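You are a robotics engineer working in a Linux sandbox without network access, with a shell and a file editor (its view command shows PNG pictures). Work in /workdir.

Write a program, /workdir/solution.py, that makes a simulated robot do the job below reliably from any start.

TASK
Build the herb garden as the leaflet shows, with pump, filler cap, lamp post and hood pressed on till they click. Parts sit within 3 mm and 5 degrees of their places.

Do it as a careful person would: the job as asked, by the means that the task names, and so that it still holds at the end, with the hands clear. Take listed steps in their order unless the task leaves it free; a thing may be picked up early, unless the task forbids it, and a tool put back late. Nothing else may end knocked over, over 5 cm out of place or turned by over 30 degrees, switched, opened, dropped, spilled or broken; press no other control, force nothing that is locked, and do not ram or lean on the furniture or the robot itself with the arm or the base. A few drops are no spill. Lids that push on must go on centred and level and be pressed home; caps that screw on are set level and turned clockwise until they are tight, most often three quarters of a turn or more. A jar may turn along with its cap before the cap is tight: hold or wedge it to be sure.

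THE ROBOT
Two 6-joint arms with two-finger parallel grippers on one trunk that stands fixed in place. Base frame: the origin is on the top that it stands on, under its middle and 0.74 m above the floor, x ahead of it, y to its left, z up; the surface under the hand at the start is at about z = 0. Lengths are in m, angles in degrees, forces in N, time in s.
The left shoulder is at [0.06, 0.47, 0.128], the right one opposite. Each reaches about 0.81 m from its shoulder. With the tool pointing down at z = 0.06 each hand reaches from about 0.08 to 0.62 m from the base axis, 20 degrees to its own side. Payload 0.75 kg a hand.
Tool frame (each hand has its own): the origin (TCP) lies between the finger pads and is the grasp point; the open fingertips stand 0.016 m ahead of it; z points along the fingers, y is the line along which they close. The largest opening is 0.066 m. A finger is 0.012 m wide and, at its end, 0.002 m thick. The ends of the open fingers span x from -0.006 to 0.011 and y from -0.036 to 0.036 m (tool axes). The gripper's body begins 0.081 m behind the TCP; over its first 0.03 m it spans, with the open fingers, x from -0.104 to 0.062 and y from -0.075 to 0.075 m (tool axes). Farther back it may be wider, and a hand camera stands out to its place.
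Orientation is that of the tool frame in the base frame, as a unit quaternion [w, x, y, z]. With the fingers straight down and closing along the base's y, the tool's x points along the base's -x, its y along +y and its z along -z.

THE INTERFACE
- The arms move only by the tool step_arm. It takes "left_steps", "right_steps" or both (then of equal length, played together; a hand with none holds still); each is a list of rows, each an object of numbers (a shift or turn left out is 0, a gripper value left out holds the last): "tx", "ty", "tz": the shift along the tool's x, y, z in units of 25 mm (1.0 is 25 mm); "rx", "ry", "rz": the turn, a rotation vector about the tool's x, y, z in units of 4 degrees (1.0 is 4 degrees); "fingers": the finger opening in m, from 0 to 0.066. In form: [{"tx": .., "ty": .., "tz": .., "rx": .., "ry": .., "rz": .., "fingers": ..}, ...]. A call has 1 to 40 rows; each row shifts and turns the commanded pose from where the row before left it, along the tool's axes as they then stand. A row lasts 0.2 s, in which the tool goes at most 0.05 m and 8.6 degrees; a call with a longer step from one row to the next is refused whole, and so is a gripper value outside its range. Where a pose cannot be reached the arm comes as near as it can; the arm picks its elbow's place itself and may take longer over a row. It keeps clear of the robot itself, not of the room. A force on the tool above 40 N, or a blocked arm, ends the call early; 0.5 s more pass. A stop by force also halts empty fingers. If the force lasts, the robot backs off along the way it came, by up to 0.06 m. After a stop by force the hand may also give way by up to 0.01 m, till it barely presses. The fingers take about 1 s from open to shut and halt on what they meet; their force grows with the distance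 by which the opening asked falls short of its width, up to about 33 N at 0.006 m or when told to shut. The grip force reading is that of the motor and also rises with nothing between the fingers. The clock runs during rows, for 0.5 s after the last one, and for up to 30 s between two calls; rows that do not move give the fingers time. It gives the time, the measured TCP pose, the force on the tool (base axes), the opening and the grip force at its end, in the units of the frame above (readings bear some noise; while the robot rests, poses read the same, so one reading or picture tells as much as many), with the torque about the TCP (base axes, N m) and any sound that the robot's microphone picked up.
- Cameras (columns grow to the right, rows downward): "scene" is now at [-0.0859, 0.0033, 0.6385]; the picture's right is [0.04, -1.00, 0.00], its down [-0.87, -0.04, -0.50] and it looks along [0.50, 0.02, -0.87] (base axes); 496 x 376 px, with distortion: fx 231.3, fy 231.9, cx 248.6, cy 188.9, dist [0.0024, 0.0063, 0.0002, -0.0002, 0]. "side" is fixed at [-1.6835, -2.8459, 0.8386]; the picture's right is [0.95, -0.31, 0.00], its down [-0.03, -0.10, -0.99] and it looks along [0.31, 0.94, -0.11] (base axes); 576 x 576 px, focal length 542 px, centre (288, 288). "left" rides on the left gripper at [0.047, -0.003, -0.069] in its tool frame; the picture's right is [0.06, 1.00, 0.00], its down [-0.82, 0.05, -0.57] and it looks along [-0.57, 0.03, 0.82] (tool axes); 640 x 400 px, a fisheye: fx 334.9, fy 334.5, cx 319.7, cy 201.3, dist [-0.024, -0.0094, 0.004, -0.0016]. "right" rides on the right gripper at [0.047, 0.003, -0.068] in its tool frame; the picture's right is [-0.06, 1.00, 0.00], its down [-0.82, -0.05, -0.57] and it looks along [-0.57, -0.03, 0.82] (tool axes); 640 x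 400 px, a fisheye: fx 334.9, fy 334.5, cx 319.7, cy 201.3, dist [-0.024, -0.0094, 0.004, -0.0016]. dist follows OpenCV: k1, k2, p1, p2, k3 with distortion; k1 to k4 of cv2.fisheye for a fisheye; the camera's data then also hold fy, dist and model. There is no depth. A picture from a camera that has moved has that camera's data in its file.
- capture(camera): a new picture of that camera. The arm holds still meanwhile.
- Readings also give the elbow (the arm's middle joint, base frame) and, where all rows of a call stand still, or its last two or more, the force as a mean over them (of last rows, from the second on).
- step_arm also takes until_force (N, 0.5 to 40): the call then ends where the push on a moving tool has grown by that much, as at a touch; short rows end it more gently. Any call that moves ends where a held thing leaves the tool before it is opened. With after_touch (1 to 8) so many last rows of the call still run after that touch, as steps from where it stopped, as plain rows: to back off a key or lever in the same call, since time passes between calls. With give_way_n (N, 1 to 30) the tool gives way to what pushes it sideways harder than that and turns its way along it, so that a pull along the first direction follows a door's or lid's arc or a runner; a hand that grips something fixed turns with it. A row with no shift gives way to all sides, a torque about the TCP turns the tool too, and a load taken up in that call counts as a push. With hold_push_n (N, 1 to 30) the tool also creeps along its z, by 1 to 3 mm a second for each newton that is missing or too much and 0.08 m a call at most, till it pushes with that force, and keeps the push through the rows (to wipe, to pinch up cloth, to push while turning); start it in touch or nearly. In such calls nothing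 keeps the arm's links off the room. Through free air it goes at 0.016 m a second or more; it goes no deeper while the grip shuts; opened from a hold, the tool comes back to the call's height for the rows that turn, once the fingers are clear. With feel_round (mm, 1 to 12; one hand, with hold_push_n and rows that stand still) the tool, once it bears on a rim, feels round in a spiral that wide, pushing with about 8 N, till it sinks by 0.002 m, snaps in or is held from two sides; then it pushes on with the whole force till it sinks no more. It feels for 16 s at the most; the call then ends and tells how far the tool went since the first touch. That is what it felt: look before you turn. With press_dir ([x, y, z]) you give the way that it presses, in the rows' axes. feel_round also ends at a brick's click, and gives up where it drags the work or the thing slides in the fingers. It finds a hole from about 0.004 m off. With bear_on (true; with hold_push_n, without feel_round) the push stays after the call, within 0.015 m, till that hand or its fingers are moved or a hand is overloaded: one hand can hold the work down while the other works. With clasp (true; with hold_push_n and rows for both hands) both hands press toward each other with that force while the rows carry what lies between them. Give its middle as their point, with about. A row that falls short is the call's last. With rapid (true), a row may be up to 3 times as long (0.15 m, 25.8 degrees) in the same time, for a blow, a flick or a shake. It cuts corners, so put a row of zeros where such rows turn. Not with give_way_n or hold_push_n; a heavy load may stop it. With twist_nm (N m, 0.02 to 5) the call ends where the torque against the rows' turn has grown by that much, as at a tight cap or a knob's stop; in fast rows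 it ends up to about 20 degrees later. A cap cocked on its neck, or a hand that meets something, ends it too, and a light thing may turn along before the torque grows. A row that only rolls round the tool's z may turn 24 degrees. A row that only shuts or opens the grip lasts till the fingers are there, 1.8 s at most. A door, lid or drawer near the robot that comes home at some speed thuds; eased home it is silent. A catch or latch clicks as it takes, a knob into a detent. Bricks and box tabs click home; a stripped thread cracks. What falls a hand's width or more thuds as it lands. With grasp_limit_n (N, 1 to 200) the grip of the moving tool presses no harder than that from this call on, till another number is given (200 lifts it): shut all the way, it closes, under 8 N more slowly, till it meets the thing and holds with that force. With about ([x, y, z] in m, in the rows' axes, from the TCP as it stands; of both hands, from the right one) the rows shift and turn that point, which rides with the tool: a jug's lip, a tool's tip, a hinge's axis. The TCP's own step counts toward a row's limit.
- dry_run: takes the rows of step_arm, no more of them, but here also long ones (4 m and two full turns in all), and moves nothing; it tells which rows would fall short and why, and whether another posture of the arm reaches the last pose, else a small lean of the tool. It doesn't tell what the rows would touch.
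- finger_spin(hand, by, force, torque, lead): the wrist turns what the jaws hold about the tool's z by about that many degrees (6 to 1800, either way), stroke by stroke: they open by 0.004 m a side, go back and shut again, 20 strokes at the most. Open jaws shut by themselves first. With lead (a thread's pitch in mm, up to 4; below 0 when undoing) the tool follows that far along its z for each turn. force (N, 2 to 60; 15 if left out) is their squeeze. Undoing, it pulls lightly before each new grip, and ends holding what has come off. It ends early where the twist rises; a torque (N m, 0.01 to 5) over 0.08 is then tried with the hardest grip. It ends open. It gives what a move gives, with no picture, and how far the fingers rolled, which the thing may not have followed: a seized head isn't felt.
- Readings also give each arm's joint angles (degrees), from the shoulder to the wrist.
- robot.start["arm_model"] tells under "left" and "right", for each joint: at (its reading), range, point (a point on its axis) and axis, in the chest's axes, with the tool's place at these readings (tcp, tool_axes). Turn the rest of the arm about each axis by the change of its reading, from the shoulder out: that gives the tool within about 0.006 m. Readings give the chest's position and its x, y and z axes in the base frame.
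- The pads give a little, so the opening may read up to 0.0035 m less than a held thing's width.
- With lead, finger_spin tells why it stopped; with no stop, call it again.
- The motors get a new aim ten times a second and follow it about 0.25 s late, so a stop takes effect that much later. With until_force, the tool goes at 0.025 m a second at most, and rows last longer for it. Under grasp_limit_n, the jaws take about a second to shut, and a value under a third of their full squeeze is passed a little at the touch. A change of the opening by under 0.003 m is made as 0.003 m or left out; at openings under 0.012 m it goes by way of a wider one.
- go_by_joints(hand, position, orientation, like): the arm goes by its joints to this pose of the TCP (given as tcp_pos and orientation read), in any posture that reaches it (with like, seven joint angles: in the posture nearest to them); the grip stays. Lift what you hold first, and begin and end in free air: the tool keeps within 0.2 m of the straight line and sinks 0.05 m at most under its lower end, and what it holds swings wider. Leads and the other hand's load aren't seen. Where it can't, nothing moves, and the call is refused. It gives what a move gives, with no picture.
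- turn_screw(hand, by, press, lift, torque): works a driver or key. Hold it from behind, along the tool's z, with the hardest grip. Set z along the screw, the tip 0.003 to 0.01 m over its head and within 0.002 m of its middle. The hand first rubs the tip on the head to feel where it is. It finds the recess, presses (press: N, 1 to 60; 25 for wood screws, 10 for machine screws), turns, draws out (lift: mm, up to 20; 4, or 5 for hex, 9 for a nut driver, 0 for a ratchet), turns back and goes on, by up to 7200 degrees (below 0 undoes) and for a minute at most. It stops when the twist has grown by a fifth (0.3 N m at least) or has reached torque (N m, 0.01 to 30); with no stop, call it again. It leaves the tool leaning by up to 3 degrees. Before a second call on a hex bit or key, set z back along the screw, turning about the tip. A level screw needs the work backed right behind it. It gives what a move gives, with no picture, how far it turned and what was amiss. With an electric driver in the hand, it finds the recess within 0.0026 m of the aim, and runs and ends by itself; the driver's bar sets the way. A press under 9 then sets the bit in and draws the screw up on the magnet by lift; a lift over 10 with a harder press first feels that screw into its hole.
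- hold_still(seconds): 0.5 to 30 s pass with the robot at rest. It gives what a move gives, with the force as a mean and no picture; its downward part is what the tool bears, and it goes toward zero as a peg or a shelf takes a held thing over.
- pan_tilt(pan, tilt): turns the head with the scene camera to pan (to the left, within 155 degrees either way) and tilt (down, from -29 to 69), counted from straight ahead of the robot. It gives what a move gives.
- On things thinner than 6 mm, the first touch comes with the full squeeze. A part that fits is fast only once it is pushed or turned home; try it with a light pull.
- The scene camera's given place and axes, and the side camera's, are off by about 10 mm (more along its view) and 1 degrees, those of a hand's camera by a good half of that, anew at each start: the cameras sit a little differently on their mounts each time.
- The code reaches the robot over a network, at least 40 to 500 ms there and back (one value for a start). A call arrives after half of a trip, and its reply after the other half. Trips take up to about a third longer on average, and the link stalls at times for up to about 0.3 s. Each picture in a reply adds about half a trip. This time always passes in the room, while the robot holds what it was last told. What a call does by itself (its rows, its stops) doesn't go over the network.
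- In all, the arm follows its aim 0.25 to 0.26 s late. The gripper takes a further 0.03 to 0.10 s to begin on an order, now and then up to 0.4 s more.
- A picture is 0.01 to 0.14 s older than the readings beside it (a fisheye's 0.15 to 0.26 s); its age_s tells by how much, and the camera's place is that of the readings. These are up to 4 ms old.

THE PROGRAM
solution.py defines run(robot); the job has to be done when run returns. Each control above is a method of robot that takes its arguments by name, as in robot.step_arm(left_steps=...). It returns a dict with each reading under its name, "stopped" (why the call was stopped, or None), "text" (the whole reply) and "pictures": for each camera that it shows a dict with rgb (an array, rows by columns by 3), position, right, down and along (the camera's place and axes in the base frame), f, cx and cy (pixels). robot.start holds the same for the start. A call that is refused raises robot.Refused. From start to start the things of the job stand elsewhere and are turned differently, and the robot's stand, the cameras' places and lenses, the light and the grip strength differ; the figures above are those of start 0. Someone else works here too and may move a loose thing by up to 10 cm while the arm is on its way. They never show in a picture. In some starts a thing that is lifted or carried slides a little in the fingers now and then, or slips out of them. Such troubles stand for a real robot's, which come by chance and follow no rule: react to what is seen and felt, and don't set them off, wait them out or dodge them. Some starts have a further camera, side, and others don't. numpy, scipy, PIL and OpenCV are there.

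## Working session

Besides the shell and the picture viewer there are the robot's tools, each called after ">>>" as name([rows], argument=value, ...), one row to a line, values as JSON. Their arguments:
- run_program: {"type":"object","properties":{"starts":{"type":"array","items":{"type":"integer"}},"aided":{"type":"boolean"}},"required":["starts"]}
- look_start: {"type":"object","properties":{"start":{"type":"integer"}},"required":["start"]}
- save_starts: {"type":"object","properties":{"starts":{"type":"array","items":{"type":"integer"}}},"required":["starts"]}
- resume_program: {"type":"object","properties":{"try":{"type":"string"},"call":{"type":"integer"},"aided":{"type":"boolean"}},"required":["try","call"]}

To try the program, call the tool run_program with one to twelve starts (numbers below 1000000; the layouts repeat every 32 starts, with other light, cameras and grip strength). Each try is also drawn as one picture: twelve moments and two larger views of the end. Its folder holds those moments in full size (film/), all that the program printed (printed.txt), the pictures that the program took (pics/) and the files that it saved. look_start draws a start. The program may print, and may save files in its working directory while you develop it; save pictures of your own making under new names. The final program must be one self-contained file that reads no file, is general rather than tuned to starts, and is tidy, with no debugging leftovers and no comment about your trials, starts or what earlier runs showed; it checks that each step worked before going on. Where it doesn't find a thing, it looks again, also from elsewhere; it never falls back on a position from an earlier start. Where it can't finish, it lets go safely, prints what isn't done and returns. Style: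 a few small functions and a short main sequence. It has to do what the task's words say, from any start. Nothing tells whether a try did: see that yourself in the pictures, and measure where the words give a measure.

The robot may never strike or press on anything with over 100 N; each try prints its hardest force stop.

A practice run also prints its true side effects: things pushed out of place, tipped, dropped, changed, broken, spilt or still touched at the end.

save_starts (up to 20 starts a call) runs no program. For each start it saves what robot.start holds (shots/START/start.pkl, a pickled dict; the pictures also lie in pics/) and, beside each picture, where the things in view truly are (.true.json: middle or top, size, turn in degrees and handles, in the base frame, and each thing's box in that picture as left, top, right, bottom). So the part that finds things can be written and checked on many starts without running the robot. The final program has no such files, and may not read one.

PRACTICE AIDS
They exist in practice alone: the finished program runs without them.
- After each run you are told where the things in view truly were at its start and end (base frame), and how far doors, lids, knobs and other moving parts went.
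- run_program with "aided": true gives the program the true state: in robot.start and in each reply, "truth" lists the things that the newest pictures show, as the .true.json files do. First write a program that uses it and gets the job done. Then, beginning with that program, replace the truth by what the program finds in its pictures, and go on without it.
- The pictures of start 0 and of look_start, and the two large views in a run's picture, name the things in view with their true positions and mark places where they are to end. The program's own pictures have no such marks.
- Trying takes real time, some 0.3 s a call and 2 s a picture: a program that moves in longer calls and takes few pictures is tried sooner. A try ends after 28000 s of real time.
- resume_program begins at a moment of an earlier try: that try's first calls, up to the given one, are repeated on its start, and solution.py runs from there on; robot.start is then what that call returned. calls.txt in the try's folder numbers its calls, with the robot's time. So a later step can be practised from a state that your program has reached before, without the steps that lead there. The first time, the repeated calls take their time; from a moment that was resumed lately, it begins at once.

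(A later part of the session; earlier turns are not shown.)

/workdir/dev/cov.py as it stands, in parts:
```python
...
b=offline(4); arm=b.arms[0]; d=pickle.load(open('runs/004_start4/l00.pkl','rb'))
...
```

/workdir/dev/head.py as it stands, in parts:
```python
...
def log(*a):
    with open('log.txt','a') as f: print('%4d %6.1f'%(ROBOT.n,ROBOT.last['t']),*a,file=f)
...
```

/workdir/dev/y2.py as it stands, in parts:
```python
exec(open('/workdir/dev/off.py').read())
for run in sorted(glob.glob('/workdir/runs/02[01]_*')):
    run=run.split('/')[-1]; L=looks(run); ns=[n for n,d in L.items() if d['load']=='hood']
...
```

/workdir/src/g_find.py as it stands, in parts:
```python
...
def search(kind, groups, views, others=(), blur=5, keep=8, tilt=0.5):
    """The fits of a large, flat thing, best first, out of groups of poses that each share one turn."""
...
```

>>> run_program(starts=[112,113,114,115,117,118,119,120,121,122,123,125], aided=true)

```text
start 112: the program ran to its end; ended at 1442 s after 669 calls; force stops 0; side effects: none; picture: runs/022_start112/film.png
truly, at the start (base frame, m): level float middle [0.411, 0.299, 0.06], turned -90.0 degrees; pot deck middle [0.44, -0.001, 0.033], turned -90.0 degrees; net pot middle [0.211, 0.211, 0.042], turned 124.0 degrees; seed plug middle [0.339, 0.349, 0.045], turned -26.0 degrees; seedling dome middle [0.223, -0.211, 0.036], turned -90.0 degrees; net pot middle [0.196, 0.29, 0.042], turned 119.0 degrees; seed plug middle [0.286, 0.356, 0.045], turned 8.0 degrees; seedling dome middle [0.305, -0.211, 0.036], turned -90.0 degrees; net pot middle [0.309, 0.203, 0.042], turned 132.0 degrees; seed plug middle [0.358, 0.291, 0.045], turned 151.0 degrees; seedling dome middle [0.387, -0.211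, 0.036], turned -90.0 degrees; net pot middle [0.31, 0.418, 0.042], turned -21.0 degrees; seed plug middle [0.237, 0.384, 0.045], turned -138.0 degrees; seedling dome middle [0.469, -0.211, 0.036], turned -90.0 degrees; water pump middle [0.472, 0.317, 0.031], turned -14.0 degrees; filler cap middle [0.391, 0.22, 0.023], turned -172.0 degrees
truly, at the end (base frame, m): pot deck middle [0.256, 0.0, 0.1], turned -90.0 degrees; net pot middle [0.255, -0.118, 0.081], turned 174.0 degrees; seed plug middle [0.255, 0.056, 0.088], turned -80.0 degrees; seedling dome middle [0.256, 0.118, 0.115], turned -89.0 degrees; net pot middle [0.256, -0.056, 0.081], turned -104.0 degrees; seed plug middle [0.256, -0.056, 0.088], turned 94.0 degrees; seedling dome middle [0.256, 0.055, 0.115], turned -113.0 degrees; net pot middle [0.256, 0.118, 0.081], turned -61.0 degrees; seed plug middle [0.256, -0.119, 0.088], turned 0.0 degrees; seedling dome middle [0.255, -0.057, 0.115], turned 18.0 degrees; net pot middle [0.256, 0.055, 0.081], turned -148.0 degrees; seed plug middle [0.257, 0.118, 0.088], turned -150.0 degrees; seedling dome middle [0.255, -0.118, 0.115], turned -13.0 degrees; water pump middle [0.271, -0.001, 0.045], turned 90.0 degrees; filler cap middle [0.256, 0.0, 0.113], turned -62.0 degrees; lamp post middle [0.332, -0.001, 0.191], turned 91.0 degrees
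Trying again: test drop
Trying again: test drop
Trying again: test drop

start 113: the program ran to its end; ended at 2330 s after 1061 calls; force stops 0; side effects: none; picture: runs/022_start113/film.png
truly, at the start (base frame, m): level float middle [0.411, 0.299, 0.06], turned -90.0 degrees; pot deck middle [0.44, -0.001, 0.033], turned -90.0 degrees; net pot middle [0.159, 0.172, 0.02], turned 92.0 degrees; seed plug middle [0.302, 0.393, 0.045], turned 121.0 degrees; seedling dome middle [0.223, -0.211, 0.036], turned -90.0 degrees; net pot middle [0.091, 0.294, 0.026], turned 63.0 degrees; seed plug middle [0.307, 0.308, 0.045], turned 92.0 degrees; seedling dome middle [0.305, -0.211, 0.036], turned -90.0 degrees; net pot middle [0.339, 0.195, 0.042], turned 177.0 degrees; seed plug middle [0.425, 0.418, 0.045], turned 66.0 degrees; seedling dome middle [0.387, -0.211, 0.036], turned -90.0 degrees; net pot middle [0.487, 0.197, 0.042], turned 20.0 degrees; seed plug middle [0.54, 0.358, 0.013], turned -94.0 degrees; seedling dome middle [0.469, -0.211, 0.036], turned -90.0 degrees; water pump middle [0.44, 0.35, 0.031], turned 155.0 degrees; filler cap middle [0.474, 0.259, 0.023], turned -90.0 degrees
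truly, at the end (base frame, m): level float middle [0.214, -0.001, 0.066], turned -63.0 degrees; pot deck middle [0.255, -0.001, 0.1], turned -90.0 degrees; net pot middle [0.256, 0.053, 0.081], turned 135.0 degrees; seed plug middle [0.254, 0.115, 0.088], turned -105.0 degrees; seedling dome middle [0.255, 0.116, 0.115], turned -96.0 degrees; net pot middle [0.255, 0.116, 0.081], turned 119.0 degrees; seed plug middle [0.254, -0.058, 0.088], turned -120.0 degrees; seedling dome middle [0.256, 0.053, 0.115], turned -127.0 degrees; net pot middle [0.255, -0.119, 0.081], turned -119.0 degrees; seed plug middle [0.256, -0.119, 0.088], turned 107.0 degrees; seedling dome middle [0.255, -0.058, 0.115], turned 47.0 degrees; net pot middle [0.255, -0.058, 0.081], turned -30.0 degrees; seed plug middle [0.256, 0.054, 0.088], turned -149.0 degrees; seedling dome middle [0.255, -0.119, 0.115], turned -14.0 degrees; filler cap middle [0.255, -0.001, 0.113], turned -128.0 degrees; lamp post middle [0.332, -0.001, 0.191], turned 90.0 degrees
Trying again: test drop
Trying again: the plug is not where it was
Trying again: test drop
Trying again: test drop
Trying again: not to be found: hood
Trying again: not to be found: hood
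Trying again: not to be found: hood
Trying again: not to be found: hood
Trying again: not to be found: hood
Trying again: not to be found: hood
Trying again: not to be found: hood
Trying again: not to be found: hood
Trying again: not to be found: hood
Trying again: not to be found: hood
Trying again: not to be found: hood
Trying again: not to be found: hood
Trying again: not to be found: hood
Trying again: not to be found: hood

start 114: the program ran to its end; ended at 2351 s after 1148 calls; force stops 0; side effects: none; picture: runs/022_start114/film.png
truly, at the start (base frame, m): level float middle [0.411, 0.299, 0.06], turned -90.0 degrees; pot deck middle [0.44, -0.001, 0.033], turned -90.0 degrees; net pot middle [0.252, 0.201, 0.042], turned 78.0 degrees; seed plug middle [0.271, 0.375, 0.045], turned 140.0 degrees; seedling dome middle [0.223, -0.211, 0.036], turned -90.0 degrees; net pot middle [0.204, 0.283, 0.042], turned -103.0 degrees; seed plug middle [0.425, 0.347, 0.045], turned 116.0 degrees; seedling dome middle [0.32, -0.198, 0.036], turned 178.0 degrees; net pot middle [0.334, 0.229, 0.042], turned 10.0 degrees; seed plug middle [0.49, 0.421, 0.045], turned 158.0 degrees; seedling dome middle [0.387, -0.211, 0.036], turned -90.0 degrees; net pot middle [0.298, 0.296, 0.042], turned -86.0 degrees; seed plug middle [0.372, 0.32, 0.045], turned -84.0 degrees; seedling dome middle [0.469, -0.211, 0.036], turned -90.0 degrees; water pump middle [0.327, 0.376, 0.031], turned -89.0 degrees; filler cap middle [0.49, 0.33, 0.023], turned 111.0 degrees
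truly, at the end (base frame, m): level float middle [0.214, -0.001, 0.066], turned -60.0 degrees; pot deck middle [0.257, -0.001, 0.1], turned -90.0 degrees; net pot middle [0.258, -0.118, 0.081], turned 71.0 degrees; seed plug middle [0.256, -0.057, 0.088], turned -124.0 degrees; seedling dome middle [0.256, 0.116, 0.115], turned -139.0 degrees; net pot middle [0.257, 0.055, 0.081], turned -177.0 degrees; seed plug middle [0.256, 0.055, 0.088], turned -7.0 degrees; seedling dome middle [0.258, -0.119, 0.115], turned -46.0 degrees; net pot middle [0.257, -0.056, 0.081], turned 12.0 degrees; seed plug middle [0.255, 0.118, 0.088], turned 30.0 degrees; seedling dome middle [0.256, 0.055, 0.115], turned 22.0 degrees; net pot middle [0.256, 0.117, 0.081], turned -26.0 degrees; seed plug middle [0.258, -0.118, 0.088], turned -31.0 degrees; seedling dome middle [0.257, -0.056, 0.115], turned -32.0 degrees; filler cap middle [0.257, -0.001, 0.113], turned -93.0 degrees; lamp post middle [0.333, -0.001, 0.191], turned 89.0 degrees
Trying again: the pump is not where it was
Trying again: test drop
Trying again: the plug did not come along
Trying again: test drop
Trying again: the dome is not where it was
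Trying again: test drop
Trying again: the right arm was stopped on its way
Trying again: not to be found: hood
Trying again: not to be found: hood
Trying again: not to be found: hood
Trying again: not to be found: hood
Trying again: not to be found: hood
Trying again: not to be found: hood
Trying again: not to be found: hood
Trying again: not to be found: hood
Trying again: not to be found: hood
Trying again: not to be found: hood
Trying again: not to be found: hood
Trying again: not to be found: hood
Trying again: not to be found: hood
Trying again: not to be found: hood
Trying again: not to be found: hood

start 115: the program ran to its end; ended at 1500 s after 684 calls; force stops 0; side effects: none; picture: runs/022_start115/film.png
truly, at the start (base frame, m): level float middle [0.411, 0.299, 0.06], turned -90.0 degrees; pot deck middle [0.44, -0.001, 0.033], turned -90.0 degrees; net pot middle [0.143, 0.213, 0.019], turned 86.0 degrees; seed plug middle [0.483, 0.211, 0.045], turned -86.0 degrees; seedling dome middle [0.169, -0.216, 0.03], turned -110.0 degrees; net pot middle [0.32, 0.296, 0.042], turned -27.0 degrees; seed plug middle [0.302, 0.462, 0.013], turned -15.0 degrees; seedling dome middle [0.305, -0.211, 0.036], turned -90.0 degrees; net pot middle [0.284, 0.217, 0.042], turned -179.0 degrees; seed plug middle [0.223, 0.472, 0.013], turned 10.0 degrees; seedling dome middle [0.387, -0.211, 0.036], turned -90.0 degrees; net pot middle [0.39, 0.25, 0.042], turned -5.0 degrees; seed plug middle [0.426, 0.463, 0.013], turned -16.0 degrees; seedling dome middle [0.469, -0.211, 0.036], turned -90.0 degrees; water pump middle [0.503, 0.353, 0.031], turned -8.0 degrees; filler cap middle [0.47, 0.281, 0.023], turned -61.0 degrees
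truly, at the end (base frame, m): level float middle [0.213, -0.001, 0.066], turned -13.0 degrees; pot deck middle [0.256, -0.002, 0.1], turned -90.0 degrees; net pot middle [0.256, 0.117, 0.081], turned 120.0 degrees; seed plug middle [0.256, -0.118, 0.088], turned -77.0 degrees; seedling dome middle [0.255, -0.12, 0.115], turned 152.0 degrees; net pot middle [0.256, 0.056, 0.081], turned -166.0 degrees; seed plug middle [0.257, -0.057, 0.088], turned 104.0 degrees; seedling dome middle [0.257, 0.117, 0.115], turned -172.0 degrees; net pot middle [0.256, -0.119, 0.081], turned -136.0 degrees; seed plug middle [0.256, 0.118, 0.088], turned 150.0 degrees; seedling dome middle [0.256, 0.056, 0.115], turned 173.0 degrees; net pot middle [0.257, -0.057, 0.081], turned 90.0 degrees; seed plug middle [0.256, 0.056, 0.088], turned -179.0 degrees; seedling dome middle [0.258, -0.056, 0.115], turned -8.0 degrees; water pump middle [0.271, -0.001, 0.045], turned 90.0 degrees; filler cap middle [0.256, -0.002, 0.113], turned -113.0 degrees
Trying again: test drop
Trying again: test drop
Trying again: test drop

start 117: the program ran to its end; ended at 1429 s after 693 calls; force stops 0; side effects: none; picture: runs/022_start117/film.png
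truly, at the start (base frame, m): level float middle [0.411, 0.299, 0.06], turned -90.0 degrees; pot deck middle [0.44, -0.001, 0.033], turned -90.0 degrees; net pot middle [0.287, 0.456, 0.019], turned 2.0 degrees; seed plug middle [0.473, 0.315, 0.045], turned 9.0 degrees; seedling dome middle [0.223, -0.211, 0.036], turned -90.0 degrees; net pot middle [0.217, 0.321, 0.042], turned -104.0 degrees; seed plug middle [0.47, 0.255, 0.045], turned 174.0 degrees; seedling dome middle [0.305, -0.211, 0.036], turned -90.0 degrees; net pot middle [0.305, 0.234, 0.042], turned -2.0 degrees; seed plug middle [0.476, 0.425, 0.045], turned 16.0 degrees; seedling dome middle [0.387, -0.211, 0.036], turned -90.0 degrees; net pot middle [0.39, 0.234, 0.042], turned 145.0 degrees; seed plug middle [0.473, 0.197, 0.045], turned -175.0 degrees; seedling dome middle [0.484, -0.221, 0.036], turned 6.0 degrees; water pump middle [0.392, 0.48, 0.023], turned -8.0 degrees; filler cap middle [0.359, 0.371, 0.023], turned -143.0 degrees
truly, at the end (base frame, m): level float middle [0.214, 0.0, 0.066], turned 177.0 degrees; pot deck middle [0.256, 0.0, 0.1], turned -90.0 degrees; net pot middle [0.256, 0.118, 0.081], turned 121.0 degrees; seed plug middle [0.257, 0.056, 0.088], turned -91.0 degrees; seedling dome middle [0.256, 0.118, 0.115], turned -114.0 degrees; net pot middle [0.257, 0.056, 0.081], turned -14.0 degrees; seed plug middle [0.256, -0.057, 0.088], turned -146.0 degrees; seedling dome middle [0.257, 0.056, 0.115], turned -124.0 degrees; net pot middle [0.256, -0.118, 0.081], turned 15.0 degrees; seed plug middle [0.256, 0.118, 0.088], turned 19.0 degrees; seedling dome middle [0.257, -0.057, 0.115], turned 5.0 degrees; net pot middle [0.256, -0.056, 0.081], turned -142.0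 degrees; seed plug middle [0.256, -0.118, 0.088], turned 47.0 degrees; seedling dome middle [0.256, -0.118, 0.115], turned 96.0 degrees; filler cap middle [0.256, 0.0, 0.113], turned 37.0 degrees; lamp post middle [0.332, -0.001, 0.191], turned 88.0 degrees
Trying again: test drop
Trying again: the cap is not where it was
Trying again: test drop
Trying again: test drop

start 118: the program ran to its end; ended at 1379 s after 637 calls; force stops 0; side effects: none; picture: runs/022_start118/film.png
truly, at the start (base frame, m): level float middle [0.411, 0.299, 0.06], turned -90.0 degrees; pot deck middle [0.44, -0.001, 0.033], turned -90.0 degrees; net pot middle [0.244, 0.423, 0.042], turned -127.0 degrees; seed plug middle [0.31, 0.375, 0.045], turned -27.0 degrees; seedling dome middle [0.199, -0.215, 0.036], turned -96.0 degrees; net pot middle [0.19, 0.275, 0.042], turned 101.0 degrees; seed plug middle [0.497, 0.228, 0.045], turned 101.0 degrees; seedling dome middle [0.305, -0.211, 0.036], turned -90.0 degrees; net pot middle [0.321, 0.219, 0.042], turned -90.0 degrees; seed plug middle [0.41, 0.354, 0.045], turned 125.0 degrees; seedling dome middle [0.387, -0.211, 0.036], turned -90.0 degrees; net pot middle [0.343, 0.307, 0.042], turned -56.0 degrees; seed plug middle [0.268, 0.297, 0.045], turned 11.0 degrees; seedling dome middle [0.469, -0.211, 0.036], turned -90.0 degrees; water pump middle [0.426, 0.194, 0.031], turned -21.0 degrees; filler cap middle [0.494, 0.313, 0.023], turned -132.0 degrees
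truly, at the end (base frame, m): level float middle [0.213, -0.001, 0.066], turned -94.0 degrees; pot deck middle [0.256, -0.001, 0.1], turned -90.0 degrees; net pot middle [0.256, 0.117, 0.081], turned 156.0 degrees; seed plug middle [0.256, 0.054, 0.088], turned -138.0 degrees; seedling dome middle [0.255, 0.054, 0.115], turned -149.0 degrees; net pot middle [0.256, -0.058, 0.081], turned -82.0 degrees; seed plug middle [0.256, -0.057, 0.088], turned 61.0 degrees; seedling dome middle [0.257, 0.118, 0.115], turned -178.0 degrees; net pot middle [0.257, -0.12, 0.081], turned -32.0 degrees; seed plug middle [0.256, 0.117, 0.088], turned 150.0 degrees; seedling dome middle [0.256, -0.058, 0.115], turned 13.0 degrees; net pot middle [0.255, 0.054, 0.081], turned -100.0 degrees; seed plug middle [0.257, -0.121, 0.088], turned 126.0 degrees; seedling dome middle [0.256, -0.12, 0.115], turned -77.0 degrees; filler cap middle [0.256, -0.001, 0.113], turned -154.0 degrees; lamp post middle [0.332, -0.001, 0.191], turned 91.0 degrees
Trying again: test drop
Trying again: the plug is not where it was
Trying again: test drop
Trying again: test drop

start 119: the program ran to its end; ended at 542 s after 246 calls; force stops 0; side effects: none; picture: runs/022_start119/film.png
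truly, at the start (base frame, m): level float middle [0.411, 0.299, 0.06], turned -90.0 degrees; pot deck middle [0.44, -0.001, 0.033], turned -90.0 degrees; net pot middle [0.197, 0.232, 0.042], turned 84.0 degrees; seed plug middle [0.394, 0.46, 0.013], turned 169.0 degrees; seedling dome middle [0.223, -0.211, 0.036], turned -90.0 degrees; net pot middle [0.236, 0.299, 0.042], turned -90.0 degrees; seed plug middle [0.142, 0.29, 0.013], turned 90.0 degrees; seedling dome middle [0.305, -0.211, 0.036], turned -90.0 degrees; net pot middle [0.604, 0.317, 0.026], turned 83.0 degrees; seed plug middle [0.35, 0.354, 0.045], turned 173.0 degrees; seedling dome middle [0.387, -0.211, 0.036], turned -90.0 degrees; net pot middle [0.321, 0.299, 0.042], turned -90.0 degrees; seed plug middle [0.427, 0.352, 0.045], turned 134.0 degrees; seedling dome middle [0.469, -0.211, 0.036], turned -90.0 degrees; water pump middle [0.508, 0.39, 0.031], turned 72.0 degrees; filler cap middle [0.273, 0.234, 0.023], turned 122.0 degrees
truly, at the end (base frame, m): level float middle [0.241, 0.095, 0.031], turned 147.0 degrees; pot deck middle [0.44, -0.001, 0.033], turned -90.0 degrees; net pot middle [0.197, 0.232, 0.042], turned 84.0 degrees; seed plug middle [0.394, 0.46, 0.013], turned 169.0 degrees; seedling dome middle [0.223, -0.211, 0.036], turned -90.0 degrees; net pot middle [0.236, 0.299, 0.042], turned -90.0 degrees; seed plug middle [0.142, 0.29, 0.013], turned 90.0 degrees; seedling dome middle [0.305, -0.211, 0.036], turned -90.0 degrees; net pot middle [0.604, 0.317, 0.026], turned 83.0 degrees; seed plug middle [0.35, 0.354, 0.045], turned 173.0 degrees; seedling dome middle [0.387, -0.211, 0.036], turned -90.0 degrees; net pot middle [0.321, 0.299, 0.042], turned -90.0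 degrees; seed plug middle [0.427, 0.352, 0.045], turned 134.0 degrees; seedling dome middle [0.469, -0.211, 0.036], turned -90.0 degrees; water pump middle [0.271, -0.001, 0.045], turned -90.0 degrees; filler cap middle [0.273, 0.234, 0.023], turned 122.0 degrees
Trying again: test drop
Trying again: the float cannot be reached
Trying again: the float cannot be reached
Trying again: the float cannot be reached
Trying again: the float cannot be reached
Trying again: the float cannot be reached
Trying again: the float cannot be reached
Trying again: the float cannot be reached
Trying again: the float cannot be reached
Trying again: the float cannot be reached

start 120: the program ran to its end; ended at 1618 s after 809 calls; force stops 0; side effects: none; picture: runs/022_start120/film.png
truly, at the start (base frame, m): level float middle [0.411, 0.299, 0.06], turned -90.0 degrees; pot deck middle [0.44, -0.001, 0.033], turned -90.0 degrees; net pot middle [0.236, 0.219, 0.042], turned -90.0 degrees; seed plug middle [0.232, 0.361, 0.045], turned 133.0 degrees; seedling dome middle [0.223, -0.211, 0.036], turned -90.0 degrees; net pot middle [0.355, 0.214, 0.042], turned -44.0 degrees; seed plug middle [0.332, 0.462, 0.013], turned 3.0 degrees; seedling dome middle [0.305, -0.211, 0.036], turned -90.0 degrees; net pot middle [0.456, 0.223, 0.042], turned -117.0 degrees; seed plug middle [0.206, 0.284, 0.045], turned -140.0 degrees; seedling dome middle [0.387, -0.211, 0.036], turned -90.0 degrees; net pot middle [0.3, 0.375, 0.042], turned 160.0 degrees; seed plug middle [0.256, 0.472, 0.013], turned -164.0 degrees; seedling dome middle [0.481, -0.207, 0.036], turned -8.0 degrees; water pump middle [0.424, 0.375, 0.031], turned -67.0 degrees; filler cap middle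 [0.479, 0.297, 0.023], turned 156.0 degrees
truly, at the end (base frame, m): level float middle [0.214, 0.0, 0.066], turned -65.0 degrees; pot deck middle [0.256, 0.0, 0.1], turned -90.0 degrees; net pot middle [0.255, 0.118, 0.081], turned -165.0 degrees; seed plug middle [0.256, -0.056, 0.088], turned -65.0 degrees; seedling dome middle [0.255, 0.118, 0.115], turned -94.0 degrees; net pot middle [0.257, -0.117, 0.081], turned 9.0 degrees; seed plug middle [0.256, 0.118, 0.088], turned 61.0 degrees; seedling dome middle [0.257, 0.056, 0.115], turned -150.0 degrees; net pot middle [0.256, -0.055, 0.081], turned -92.0 degrees; seed plug middle [0.257, -0.116, 0.088], turned 90.0 degrees; seedling dome middle [0.255, -0.055, 0.115], turned 14.0 degrees; net pot middle [0.256, 0.055, 0.081], turned 96.0 degrees; seed plug middle [0.256, 0.055, 0.088], turned 151.0 degrees; seedling dome middle [0.257, -0.117, 0.115], turned 37.0 degrees; filler cap middle [0.256, 0.0, 0.113], turned -58.0 degrees; lamp post middle [0.333, 0.0, 0.191], turned -91.0 degrees
Trying again: test drop
Trying again: test drop
Trying again: test drop
Trying again: the post is not where it was
Trying again: the post cannot be reached
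Trying again: the post is not where it was

start 121: the program ran to its end; ended at 2652 s after 1095 calls; force stops 0; side effects: hg hood is still touched; picture: runs/022_start121/film.png
truly, at the start (base frame, m): level float middle [0.411, 0.299, 0.06], turned -90.0 degrees; pot deck middle [0.44, -0.001, 0.033], turned -90.0 degrees; net pot middle [0.257, 0.24, 0.042], turned -86.0 degrees; seed plug middle [0.429, 0.407, 0.045], turned 57.0 degrees; seedling dome middle [0.223, -0.211, 0.036], turned -90.0 degrees; net pot middle [0.216, 0.311, 0.042], turned -121.0 degrees; seed plug middle [0.367, 0.377, 0.045], turned 8.0 degrees; seedling dome middle [0.296, -0.204, 0.036], turned -70.0 degrees; net pot middle [0.321, 0.219, 0.042], turned -90.0 degrees; seed plug middle [0.492, 0.374, 0.045], turned 108.0 degrees; seedling dome middle [0.387, -0.211, 0.036], turned -90.0 degrees; net pot middle [0.49, 0.261, 0.042], turned 164.0 degrees; seed plug middle [0.37, 0.426, 0.045], turned 117.0 degrees; seedling dome middle [0.469, -0.211, 0.036], turned -90.0 degrees; water pump middle [0.304, 0.372, 0.031], turned 88.0 degrees; filler cap middle [0.399, 0.237, 0.023], turned -65.0 degrees
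truly, at the end (base frame, m): level float middle [0.213, -0.001, 0.066], turned -67.0 degrees; pot deck middle [0.256, -0.001, 0.1], turned -90.0 degrees; net pot middle [0.258, -0.056, 0.081], turned -75.0 degrees; seed plug middle [0.258, -0.056, 0.088], turned -165.0 degrees; seedling dome middle [0.257, -0.057, 0.115], turned 145.0 degrees; net pot middle [0.257, 0.054, 0.081], turned -15.0 degrees; seed plug middle [0.256, 0.116, 0.088], turned 106.0 degrees; seedling dome middle [0.257, -0.119, 0.115], turned -36.0 degrees; net pot middle [0.257, -0.119, 0.081], turned -15.0 degrees; seed plug middle [0.257, -0.119, 0.088], turned -5.0 degrees; seedling dome middle [0.255, 0.117, 0.115], turned -142.0 degrees; net pot middle [0.256, 0.117, 0.081], turned 85.0 degrees; seed plug middle [0.258, 0.054, 0.088], turned 20.0 degrees; seedling dome middle [0.258, 0.055, 0.115], turned -1.0 degrees; filler cap middle [0.256, -0.001, 0.113], turned -134.0 degrees; lamp post middle [0.332, -0.001, 0.191], turned 90.0 degrees
Trying again: the left arm was stopped on its way
Trying again: test drop
Trying again: test drop
Trying again: test drop
Trying again: the right arm was stopped on its way
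Trying again: not to be found: hood
Trying again: not to be found: hood
Trying again: not to be found: hood
Trying again: not to be found: hood
Trying again: not to be found: hood
Trying again: not to be found: hood
Trying again: not to be found: hood
Trying again: not to be found: hood
Trying again: not to be found: hood
Trying again: not to be found: hood
Trying again: not to be found: hood
Trying again: not to be found: hood
Trying again: not to be found: hood
Trying again: not to be found: hood

start 122: the program ran to its end; ended at 1571 s after 677 calls; force stops 0; side effects: none; picture: runs/022_start122/film.png
truly, at the start (base frame, m): level float middle [0.411, 0.299, 0.06], turned -90.0 degrees; pot deck middle [0.44, -0.001, 0.033], turned -90.0 degrees; net pot middle [0.202, 0.2, 0.042], turned -98.0 degrees; seed plug middle [0.358, 0.462, 0.013], turned -1.0 degrees; seedling dome middle [0.233, -0.223, 0.036], turned -91.0 degrees; net pot middle [0.093, 0.285, 0.026], turned -7.0 degrees; seed plug middle [0.261, 0.4, 0.045], turned -31.0 degrees; seedling dome middle [0.305, -0.211, 0.036], turned -90.0 degrees; net pot middle [0.331, 0.215, 0.042], turned 125.0 degrees; seed plug middle [0.433, 0.416, 0.045], turned 149.0 degrees; seedling dome middle [0.387, -0.211, 0.036], turned -90.0 degrees; net pot middle [0.315, 0.315, 0.042], turned -84.0 degrees; seed plug middle [0.459, 0.34, 0.045], turned 137.0 degrees; seedling dome middle [0.469, -0.211, 0.036], turned -90.0 degrees; water pump middle [0.2, 0.354, 0.031], turned -126.0 degrees; filler cap middle [0.482, 0.244, 0.023], turned -17.0 degrees
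truly, at the end (base frame, m): level float middle [0.213, -0.001, 0.066], turned -66.0 degrees; pot deck middle [0.256, -0.001, 0.1], turned -90.0 degrees; net pot middle [0.255, -0.12, 0.081], turned -59.0 degrees; seed plug middle [0.256, 0.117, 0.088], turned -107.0 degrees; seedling dome middle [0.255, 0.054, 0.115], turned -137.0 degrees; net pot middle [0.256, 0.117, 0.081], turned 61.0 degrees; seed plug middle [0.256, -0.058, 0.088], turned 59.0 degrees; seedling dome middle [0.256, 0.118, 0.115], turned -171.0 degrees; net pot middle [0.256, -0.059, 0.081], turned 169.0 degrees; seed plug middle [0.256, 0.054, 0.088], turned -1.0 degrees; seedling dome middle [0.256, -0.059, 0.115], turned 24.0 degrees; net pot middle [0.255, 0.054, 0.081], turned -180.0 degrees; seed plug middle [0.254, -0.119, 0.088], turned 156.0 degrees; seedling dome middle [0.255, -0.12, 0.115], turned -84.0 degrees; filler cap middle [0.256, -0.001, 0.113], turned -31.0 degrees; lamp post middle [0.332, -0.001, 0.191], turned -91.0 degrees
Trying again: test drop
Trying again: test drop
Trying again: test drop

start 123: the program ran to its end; ended at 1298 s after 665 calls; force stops 0; side effects: none; picture: runs/022_start123/film.png
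truly, at the start (base frame, m): level float middle [0.411, 0.299, 0.06], turned -90.0 degrees; pot deck middle [0.44, -0.001, 0.033], turned -90.0 degrees; net pot middle [0.236, 0.219, 0.042], turned -90.0 degrees; seed plug middle [0.453, 0.428, 0.045], turned -168.0 degrees; seedling dome middle [0.223, -0.211, 0.036], turned -90.0 degrees; net pot middle [0.286, 0.388, 0.042], turned -177.0 degrees; seed plug middle [0.542, 0.343, 0.013], turned 92.0 degrees; seedling dome middle [0.305, -0.211, 0.036], turned -90.0 degrees; net pot middle [0.28, 0.325, 0.042], turned 88.0 degrees; seed plug middle [0.504, 0.402, 0.045], turned 19.0 degrees; seedling dome middle [0.387, -0.211, 0.036], turned -90.0 degrees; net pot middle [0.19, 0.298, 0.042], turned -14.0 degrees; seed plug middle [0.386, 0.37, 0.045], turned 178.0 degrees; seedling dome middle [0.469, -0.211, 0.036], turned -90.0 degrees; water pump middle [0.411, 0.191, 0.031], turned -162.0 degrees; filler cap middle [0.349, 0.221, 0.023], turned -148.0 degrees
truly, at the end (base frame, m): level float middle [0.213, -0.001, 0.066], turned -127.0 degrees; pot deck middle [0.256, 0.0, 0.1], turned -90.0 degrees; net pot middle [0.256, -0.119, 0.081], turned -29.0 degrees; seed plug middle [0.257, 0.056, 0.088], turned 157.0 degrees; seedling dome middle [0.257, 0.118, 0.115], turned -94.0 degrees; net pot middle [0.256, 0.117, 0.081], turned 111.0 degrees; seed plug middle [0.256, 0.117, 0.088], turned -25.0 degrees; seedling dome middle [0.257, 0.057, 0.115], turned -143.0 degrees; net pot middle [0.257, 0.057, 0.081], turned 100.0 degrees; seed plug middle [0.256, -0.056, 0.088], turned -32.0 degrees; seedling dome middle [0.256, -0.057, 0.115], turned 69.0 degrees; net pot middle [0.256, -0.057, 0.081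], turned 115.0 degrees; seed plug middle [0.256, -0.119, 0.088], turned -128.0 degrees; seedling dome middle [0.256, -0.119, 0.115], turned -11.0 degrees; filler cap middle [0.256, 0.0, 0.113], turned -133.0 degrees; lamp post middle [0.332, -0.001, 0.191], turned 90.0 degrees
Trying again: test drop
Trying again: test drop
Trying again: the plug cannot be reached
Trying again: test drop

start 125: the program ran to its end; ended at 1454 s after 766 calls; force stops 0; side effects: none; picture: runs/022_start125/film.png
truly, at the start (base frame, m): level float middle [0.411, 0.299, 0.06], turned -90.0 degrees; pot deck middle [0.44, -0.001, 0.033], turned -90.0 degrees; net pot middle [0.223, 0.529, 0.026], turned 104.0 degrees; seed plug middle [0.469, 0.204, 0.045], turned -70.0 degrees; seedling dome middle [0.211, -0.211, 0.036], turned -124.0 degrees; net pot middle [0.224, 0.363, 0.042], turned -21.0 degrees; seed plug middle [0.5, 0.426, 0.045], turned -31.0 degrees; seedling dome middle [0.305, -0.211, 0.036], turned -90.0 degrees; net pot middle [0.431, 0.377, 0.042], turned 114.0 degrees; seed plug middle [0.316, 0.381, 0.045], turned -21.0 degrees; seedling dome middle [0.381, -0.2, 0.036], turned -179.0 degrees; net pot middle [0.329, 0.315, 0.042], turned -103.0 degrees; seed plug middle [0.293, 0.475, 0.013], turned 6.0 degrees; seedling dome middle [0.469, -0.211, 0.036], turned -90.0 degrees; water pump middle [0.331, 0.231, 0.031], turned -49.0 degrees; filler cap middle [0.494, 0.317, 0.023], turned -90.0 degrees
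truly, at the end (base frame, m): level float middle [0.213, -0.001, 0.066], turned -60.0 degrees; pot deck middle [0.255, -0.002, 0.1], turned -90.0 degrees; net pot middle [0.255, 0.116, 0.081], turned -88.0 degrees; seed plug middle [0.255, -0.119, 0.088], turned -53.0 degrees; seedling dome middle [0.255, 0.116, 0.115], turned -175.0 degrees; net pot middle [0.255, -0.119, 0.081], turned 49.0 degrees; seed plug middle [0.255, 0.053, 0.088], turned -177.0 degrees; seedling dome middle [0.255, 0.054, 0.115], turned -88.0 degrees; net pot middle [0.256, -0.057, 0.081], turned 149.0 degrees; seed plug middle [0.255, -0.057, 0.088], turned 39.0 degrees; seedling dome middle [0.256, -0.057, 0.115], turned 171.0 degrees; net pot middle [0.254, 0.053, 0.081], turned -15.0 degrees; seed plug middle [0.254, 0.116, 0.088], turned -46.0 degrees; seedling dome middle [0.255, -0.12, 0.115], turned 3.0 degrees; filler cap middle [0.255, -0.002, 0.113], turned 65.0 degrees; lamp post middle [0.332, -0.001, 0.191], turned 90.0 degrees
Trying again: test drop
Trying again: test drop
Trying again: the pot is not where it was
Trying again: the dome is not where it was
Trying again: test drop
```

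```bash
cd /workdir; for r in runs/022_*; do echo "== $r"; grep -E "TESTDROP|DONE|GAVE|Error|cpu|post top|deck\?|left the tool" $r/log.txt | cut -c1-120 | tr -s ' '; n=$(grep -n "===== hood" $r/log.txt | tail -1 | cut -d: -f1); [ -n "$n" ] && echo "   hood looks: $(tail -n +$n $r/log.txt | grep -c 'load hood')"; done
```

```text
== runs/022_start112
 63 144.3 deck? 0.89 1408 [434.48 4.7 15.92 0.06 0.13 -0.5 ]
 161 364.5 TESTDROP deck 0.3 [445.9 17.19 147.25]
 177 402.8 deck? 0.94 1113 [446.38 20.69 16.01 0.04 -0.13 -0.07]
 241 531.4 TESTDROP pot 0.8 [295.62 -34.15 156.7 ]
 576 1214.9 post top 0.92 72 [ 1.2 1.57 -0.81 0. 0. 0.5 ]
 586 1241.5 TESTDROP hood 0.5 [ 394.55 -154.79 300.89]
 636 1378.2 post top 0.67 72 [ 0.65 -0.62 -1.23 0. -0. 0.14]
 668 1435.8 DONE
 669 1442.0 cpu 100
   hood looks: 2
== runs/022_start113
 69 157.6 deck? 0.88 1586 [443.23 -1.89 15.71 -0.01 0.27 0.71]
 241 540.8 TESTDROP deck 0.55 [393.48 -23.06 165.85]
 256 578.3 deck? 0.95 481 [412.31 -25.97 15.74 -0.14 -0.15 -0.39]
 460 995.0 TESTDROP plug 0.9 [266.53 -94.35 198.29]
 753 1615.4 post top 0.72 72 [ 0.85 1.5 -0.74 0. -0. 0.06]
 766 1649.8 TESTDROP hood 0.8 [315.47 -66.22 362.23]
1061 2329.3 GAVE UP hood
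1061 2329.3 cpu 172
   hood looks: 0
== runs/022_start114
 69 142.3 deck? 0.85 1414 [428.66 -4.37 15.99 0.02 -0.4 1.55]
 265 573.2 TESTDROP deck 0.8 [303.94 9.43 151.04]
 285 631.2 deck? 0.21 1060 [ 436.44 -105.93 15.7 1.29 -1.72 2.74]
 285 631.2 deck? 0.9 1414 [313.3 12.05 86.34 -1.41 8.44 3.11]
 561 1140.1 >> step_arm {} stopped in row 8 (left hand): the held thing left the tool; the commanded pose is now the 
 610 1237.7 TESTDROP dome 0.9 [235.66 90.23 196.92]
 754 1520.8 TESTDROP post 0.3 [ 366.61 -246.87 168.53]
 852 1708.9 post top 0.65 72 [ 0.65 -0.17 -0.12 0. 0. -0.12]
 862 1733.9 >> step_arm {} heard: thud, thud | stopped in row 27 (right hand): the held thing left the tool; the comm
1148 2351.0 GAVE UP hood
1148 2351.0 cpu 229
   hood looks: 0
== runs/022_start115
 63 147.2 deck? 0.88 1609 [434.46 6.93 16.09 -0.01 0.33 -0.04]
 92 233.5 TESTDROP pump 0.9 [268.54 5.58 130.3 ]
 182 428.6 TESTDROP cap 0.9 [285.63 22.97 144.11]
 574 1247.4 TESTDROP post 0.6 [381.89 -86.98 286.5 ]
 653 1439.2 post top 0.93 72 [-0.4 1.03 -1.7 -0. -0. -0.11]
 683 1494.0 DONE
 684 1500.2 cpu 108
   hood looks: 2
== runs/022_start117
 63 138.1 deck? 0.9 1594 [434.66 -5.83 15.69 0.04 0.04 -0.66]
 101 243.0 TESTDROP float 0.9 [212.43 -14.31 157.24]
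 250 541.0 TESTDROP pot 0.95 [ 264.54 -108.86 141.29]
 561 1144.7 TESTDROP post 0.9 [325.61 -6.22 304.61]
 660 1366.8 post top 0.83 72 [ 0.7 -0.1 -0.42 -0. -0. -0.19]
 692 1423.4 DONE
 693 1429.2 cpu 111
   hood looks: 2
== runs/022_start118
 63 144.2 deck? 0.89 1615 [436.11 3.5 15.83 0.01 0.29 1.11]
 89 235.5 TESTDROP pump 0.6 [430.56 124.56 136.36]
 313 693.4 TESTDROP plug 0.6 [350.24 29.45 156.01]
 553 1182.1 post top 0.97 72 [-0.44 1.31 -1.51 -0. 0. 0.03]
 562 1203.3 TESTDROP hood 0.3 [ 362.34 -296.1 191.3 ]
 612 1328.8 post top 0.92 72 [ 1.32 2.22 -0.73 -0. 0. 0.3 ]
 636 1372.4 DONE
 637 1378.4 cpu 103
   hood looks: 2
== runs/022_start119
 65 143.3 deck? 0.88 1414 [446.66 5.84 15.92 0.02 0.18 1.22]
 130 302.7 TESTDROP float 0.6 [311.18 53.49 170.04]
 245 534.9 GAVE UP float
 246 541.9 cpu 79
== runs/022_start120
 63 132.3 deck? 0.86 1539 [456.75 -7.74 15.48 -0.02 0.12 -0.35]
 215 443.5 TESTDROP cap 0.6 [416.6 94.79 145.58]
 270 544.9 TESTDROP pot 0.5 [314.48 52.23 176.02]
 626 1183.1 TESTDROP post 0.45 [ 406.31 -194.29 207.65]
 778 1563.2 post top 0.97 72 [ 1.73 0.8 -1.58 -0. 0. 0.02]
 808 1612.0 DONE
 809 1617.6 cpu 168
   hood looks: 2
== runs/022_start121
 69 168.6 deck? 0.9 1525 [439.54 -3.64 15.41 0.01 0.01 0.44]
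 78 212.5 >> step_arm {} stopped in row 6 (left hand): the held thing left the tool; the commanded pose is now the 
 197 467.6 TESTDROP deck 0.95 [262.42 -6.72 146.81]
 215 517.0 deck? 0.38 477 [390.47 127.35 4.42 0.45 -0.14 -2.68]
 215 517.0 deck? 0.8 1403 [252.41 -4.26 93.86 -0.14 9.51 0.93]
 381 882.4 TESTDROP plug 0.97 [ 261.75 -114.26 152.15]
 692 1573.7 post top 0.72 72 [ 0.15 0.67 -2.02 -0. -0. -0.19]
 701 1597.2 TESTDROP hood 0.65 [ 346.5 -149.69 275.54]
 735 1691.8 post top 0.88 72 [ 0.81 2.74 -1.53 -0. -0. -0.24]
 745 1717.8 >> step_arm {} stopped in row 20 (right hand): the held thing left the tool; the commanded pose is now th
1095 2651.7 GAVE UP hood
1095 2651.7 cpu 251
   hood looks: 0
== runs/022_start122
 69 164.9 deck? 0.85 1579 [456.32 -10.94 15.59 -0.02 0.23 -0.17]
 117 337.0 TESTDROP pump 0.97 [293.15 -16.8 94.1 ]
 467 1089.8 TESTDROP dome 0.97 [266.76 98.64 167.2 ]
 567 1305.0 TESTDROP post 0.75 [365.8 -57.06 355.27]
 647 1509.9 post top 0.82 72 [ 0.27 1.22 -1.71 -0. -0. -0.07]
 676 1564.4 DONE
 677 1570.6 cpu 107
   hood looks: 2
== runs/022_start123
 63 130.3 deck? 0.8 1572 [426.59 -1.94 15.53 -0.08 -0.75 -0.64]
 124 282.8 TESTDROP float 0.97 [201.16 -2.2 120.12]
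 205 437.6 TESTDROP cap 0.97 [245.06 5.32 143.44]
 583 1129.3 post top 0.78 72 [-0.74 0.02 -1.48 -0. -0. -0.08]
 592 1147.5 TESTDROP hood 0.15 [ 340.93 -382.65 165.6 ]
 640 1252.4 post top 0.94 72 [ 1.22 1.31 -1.38 -0. 0. -0.36]
 664 1292.7 DONE
 665 1298.2 cpu 107
   hood looks: 2
== runs/022_start125
 68 139.9 deck? 0.85 1571 [453.36 -16.26 15.89 -0.01 -0.43 0.32]
 165 350.5 TESTDROP deck 0.42 [442. -33.94 167.48]
 178 379.9 deck? 0.95 682 [442.73 -38.3 15.43 -0.18 -0.03 -1.37]
 241 504.9 TESTDROP pot 0.65 [326.66 3.34 164.64]
 610 1171.0 TESTDROP post 0.15 [ 362.52 -290.77 155.48]
 707 1360.0 post top 0.85 72 [ 1.04 1.3 -1.05 -0. -0. -0.21]
 765 1448.7 DONE
 766 1454.0 cpu 106
   hood looks: 8
```

```bash
cd /workdir && cat > dev/ends.py <<'E'
import sys,glob,cv2,numpy as np
ims=[]
for r in sys.argv[2:]:
    for d in sorted(glob.glob('/workdir/runs/'+r)):
        f=sorted(glob.glob(d+'/film/*'))
        im=cv2.imread(d+'/film.png'); h=im.shape[0]; f=[x for x in f if 'scene' in x] or f
        im=cv2.imread(f[-1]); im=im[20:330,40:460]; cv2.putText(im,d.split('/')[-1],(5,18),0,0.55,(0,255,255),2); ims.append(im)
c=int(sys.argv[1])
while len(ims)%c: ims.append(ims[0]*0)
cv2.imwrite('/workdir/tmp/b.png',np.vstack([np.hstack(ims[i:i+c]) for i in range(0,len(ims),c)]))
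E
ls runs/022_start113/film | tail -4; python dev/ends.py 4 '022_*'
```

```text
08_1275s.png
09_1574s.png
10_1940s.png
11_2330s.png
```

View /workdir/tmp/b.png

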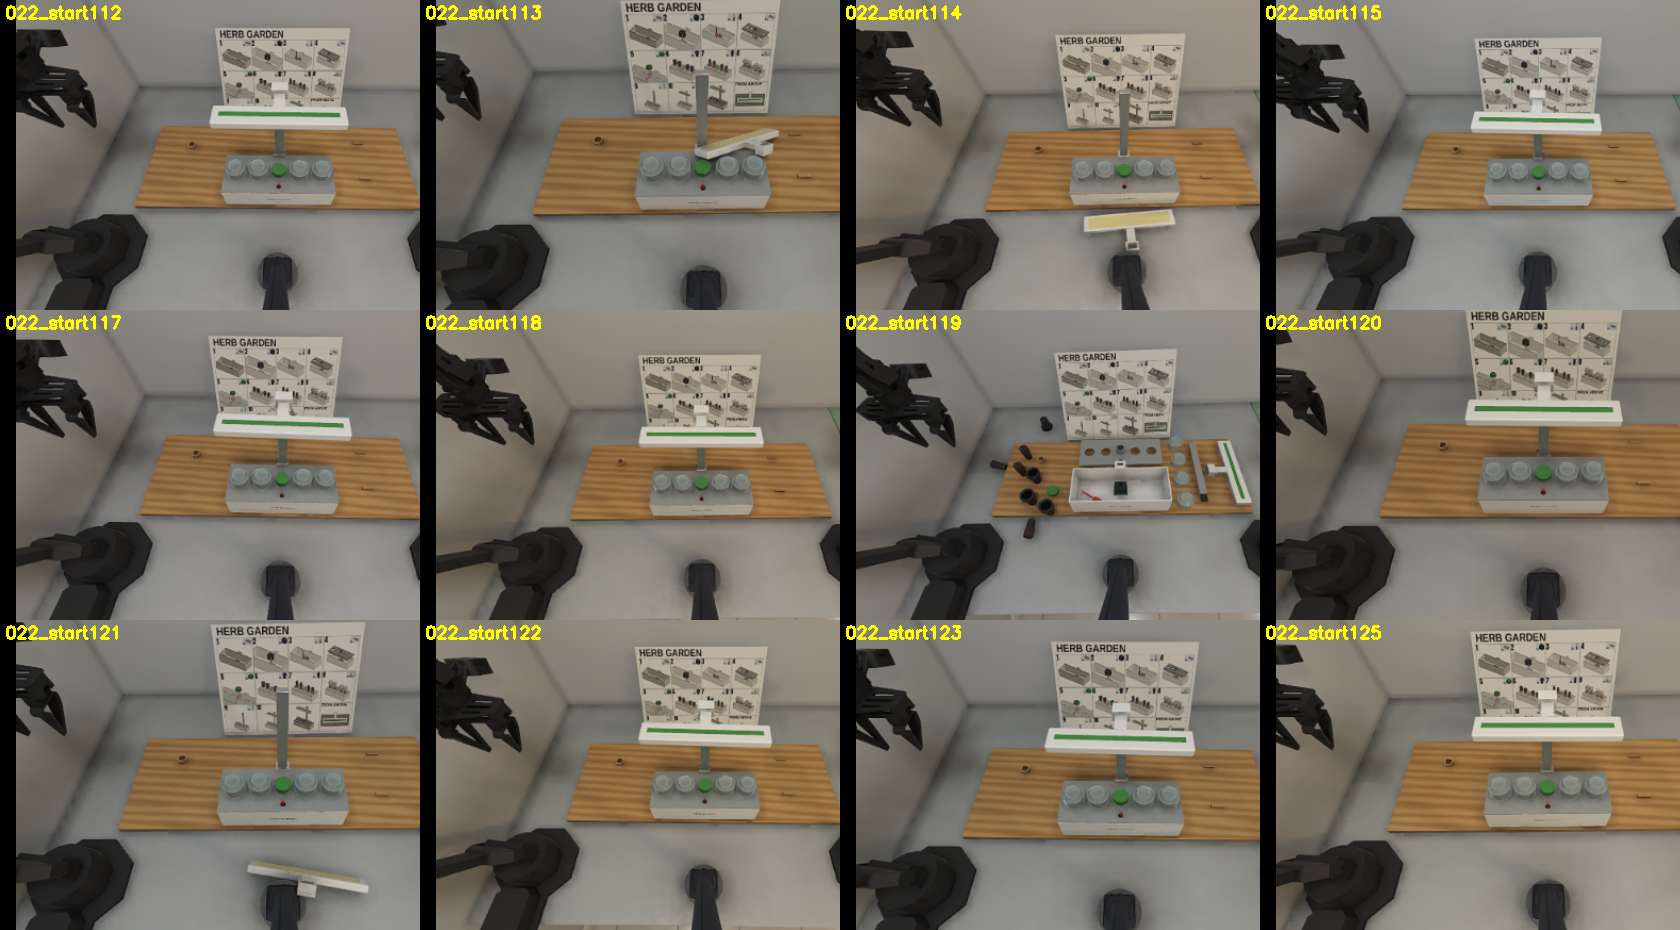

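```bash
cd /workdir && dev/seg 022_start114 852 863 xxx 170; dev/seg 022_start121 735 746 xxx 170; cat > /tmp/s.py <<'E'
import glob,re,numpy as np
for r in sorted(glob.glob('/workdir/runs/02[0-2]_*')):
    out=[]; first=False
    for l in open(r+'/log.txt'):
        if 'gripped' in l and 'TROUBLE' not in l: first=True
        m=re.search(r'load (\w+) ([\d.]+) \d+ \[(.*)\]',l)
        if m:
            v=np.array(m[3].split(),float)
            if np.linalg.norm(v[:3])>2.6 and float(m[2])>0.5: out.append('%s%s(%.1f %.1f %.1f|%.0f)'%('' if first else '+',m[1],*v[:3],v[4]))
            first=False
        if 'left the tool' in l: out.append('LOST')
    print(r[-12:],*out)
E
python /tmp/s.py | cut -c1-260
```

```text
852 post top 0.65 72 [0.65 -0.17 -0.12 0. 0. -0.12]
855 see hood 0.83 181 [-0.15 -0.25 2.63]
857 lower 9.91 [-0.64 0.18 9.78] [1.2 0. 2.3]
858 lower 0.0 [-1.16 0.46 -0.84] [0.5 -0.1 0.9]
860 gripped 25.7 26.0 [-0.88 -0.34 -0.42]
862 >> step_arm {} heard: thud, thud | stopped in row 27 (right hand): the held thing left the tool; the commanded pose is now the measured one
862 TROUBLE the right arm was stopped on its way
735 post top 0.88 72 [0.81 2.74 -1.53 -0. -0. -0.24]
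738 see hood 0.74 183 [0.97 0.07 1.42]
741 lower 10.6 [0.31 0.5 12.2] [1.3 -0.1 2.2]
742 lower 0.0 [0.16 0.16 -0.65] [-1. -0.7 0.9]
743 gripped 25.6 26.0 [-0.11 0.42 -0.74]
745 >> step_arm {} stopped in row 20 (right hand): the held thing left the tool; the commanded pose is now the measured one
745 TROUBLE the right arm was stopped on its way
/020_start64 pump(-1.5 0.0 8.0|3)
/020_start65 cap(-0.3 0.4 2.7|-4) cap(-9.0 -1.2 -4.0|2) cap(2.2 -0.1 -5.4|-1)
/020_start69 +plug(-3.0 -0.2 2.4|3)
/020_start71
/020_start72
/020_start75
/020_start78 pump(-2.2 0.1 4.5|-1) pot(1.1 0.4 -3.3|-7) plug(-2.5 0.3 1.5|2) dome(1.3 0.1 2.9|-0) hood(-2.2 -0.5 2.1|-0)
/020_start84
/020_start92 LOST plug(-2.1 -0.1 2.3|1) post(-2.8 0.0 -0.3|1)
/020_start95 pump(1.5 0.1 3.0|-4) cap(0.0 -0.3 -2.9|3) plug(-2.5 0.2 1.3|1)
021_start101 pump(0.2 -0.2 2.6|-1) post(-0.8 0.0 -3.2|1) LOST
021_start102 plug(-2.5 -0.1 1.7|2) plug(-4.2 -1.3 4.0|8)
021_start103
021_start105 LOST plug(0.4 -0.0 3.5|2) dome(2.1 0.3 -4.6|1) post(-0.7 -0.1 -2.6|0)
021_start108 LOST pump(-1.5 0.2 3.6|4) pump(-1.7 -0.1 2.6|4) pump(-1.3 0.2 3.0|1) pot(1.5 0.2 7.1|1)
021_start109 post(-1.9 -0.2 -1.9|1)
021_start111 post(-2.1 0.2 -2.2|1)
021_start116
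/021_start96 plug(-2.4 0.1 1.0|-2) post(-1.1 -0.0 -2.6|1)
/021_start97 LOST plug(1.6 0.2 -2.5|-2) post(1.2 0.1 -3.0|0)
/021_start98
/021_start99 LOST
022_start112 deck(-1.4 -0.2 4.0|-0)
022_start113 pump(10.8 0.1 28.5|61) +pump(0.2 1.3 -2.4|-16) pot(2.0 0.1 2.0|4) post(-2.3 -0.2 -1.4|1)
022_start114 pump(0.6 0.0 3.9|-1) LOST plug(-1.6 0.1 3.8|1) LOST
022_start115 post(-2.0 -0.5 -2.3|2)
022_start117
022_start118
022_start119
022_start120 pot(1.2 0.1 -3.8|-7) plug(-0.8 0.1 -3.3|2) post(-0.1 -0.1 -4.2|1)
022_start121 LOST pump(0.0 -0.0 4.1|-3) pot(1.2 -0.1 -5.6|-4) dome(-0.0 0.1 2.9|-1) LOST
022_start122
022_start123 cap(-1.2 0.1 2.4|1)
022_start125 post(-1.7 0.2 -2.3|1)
```

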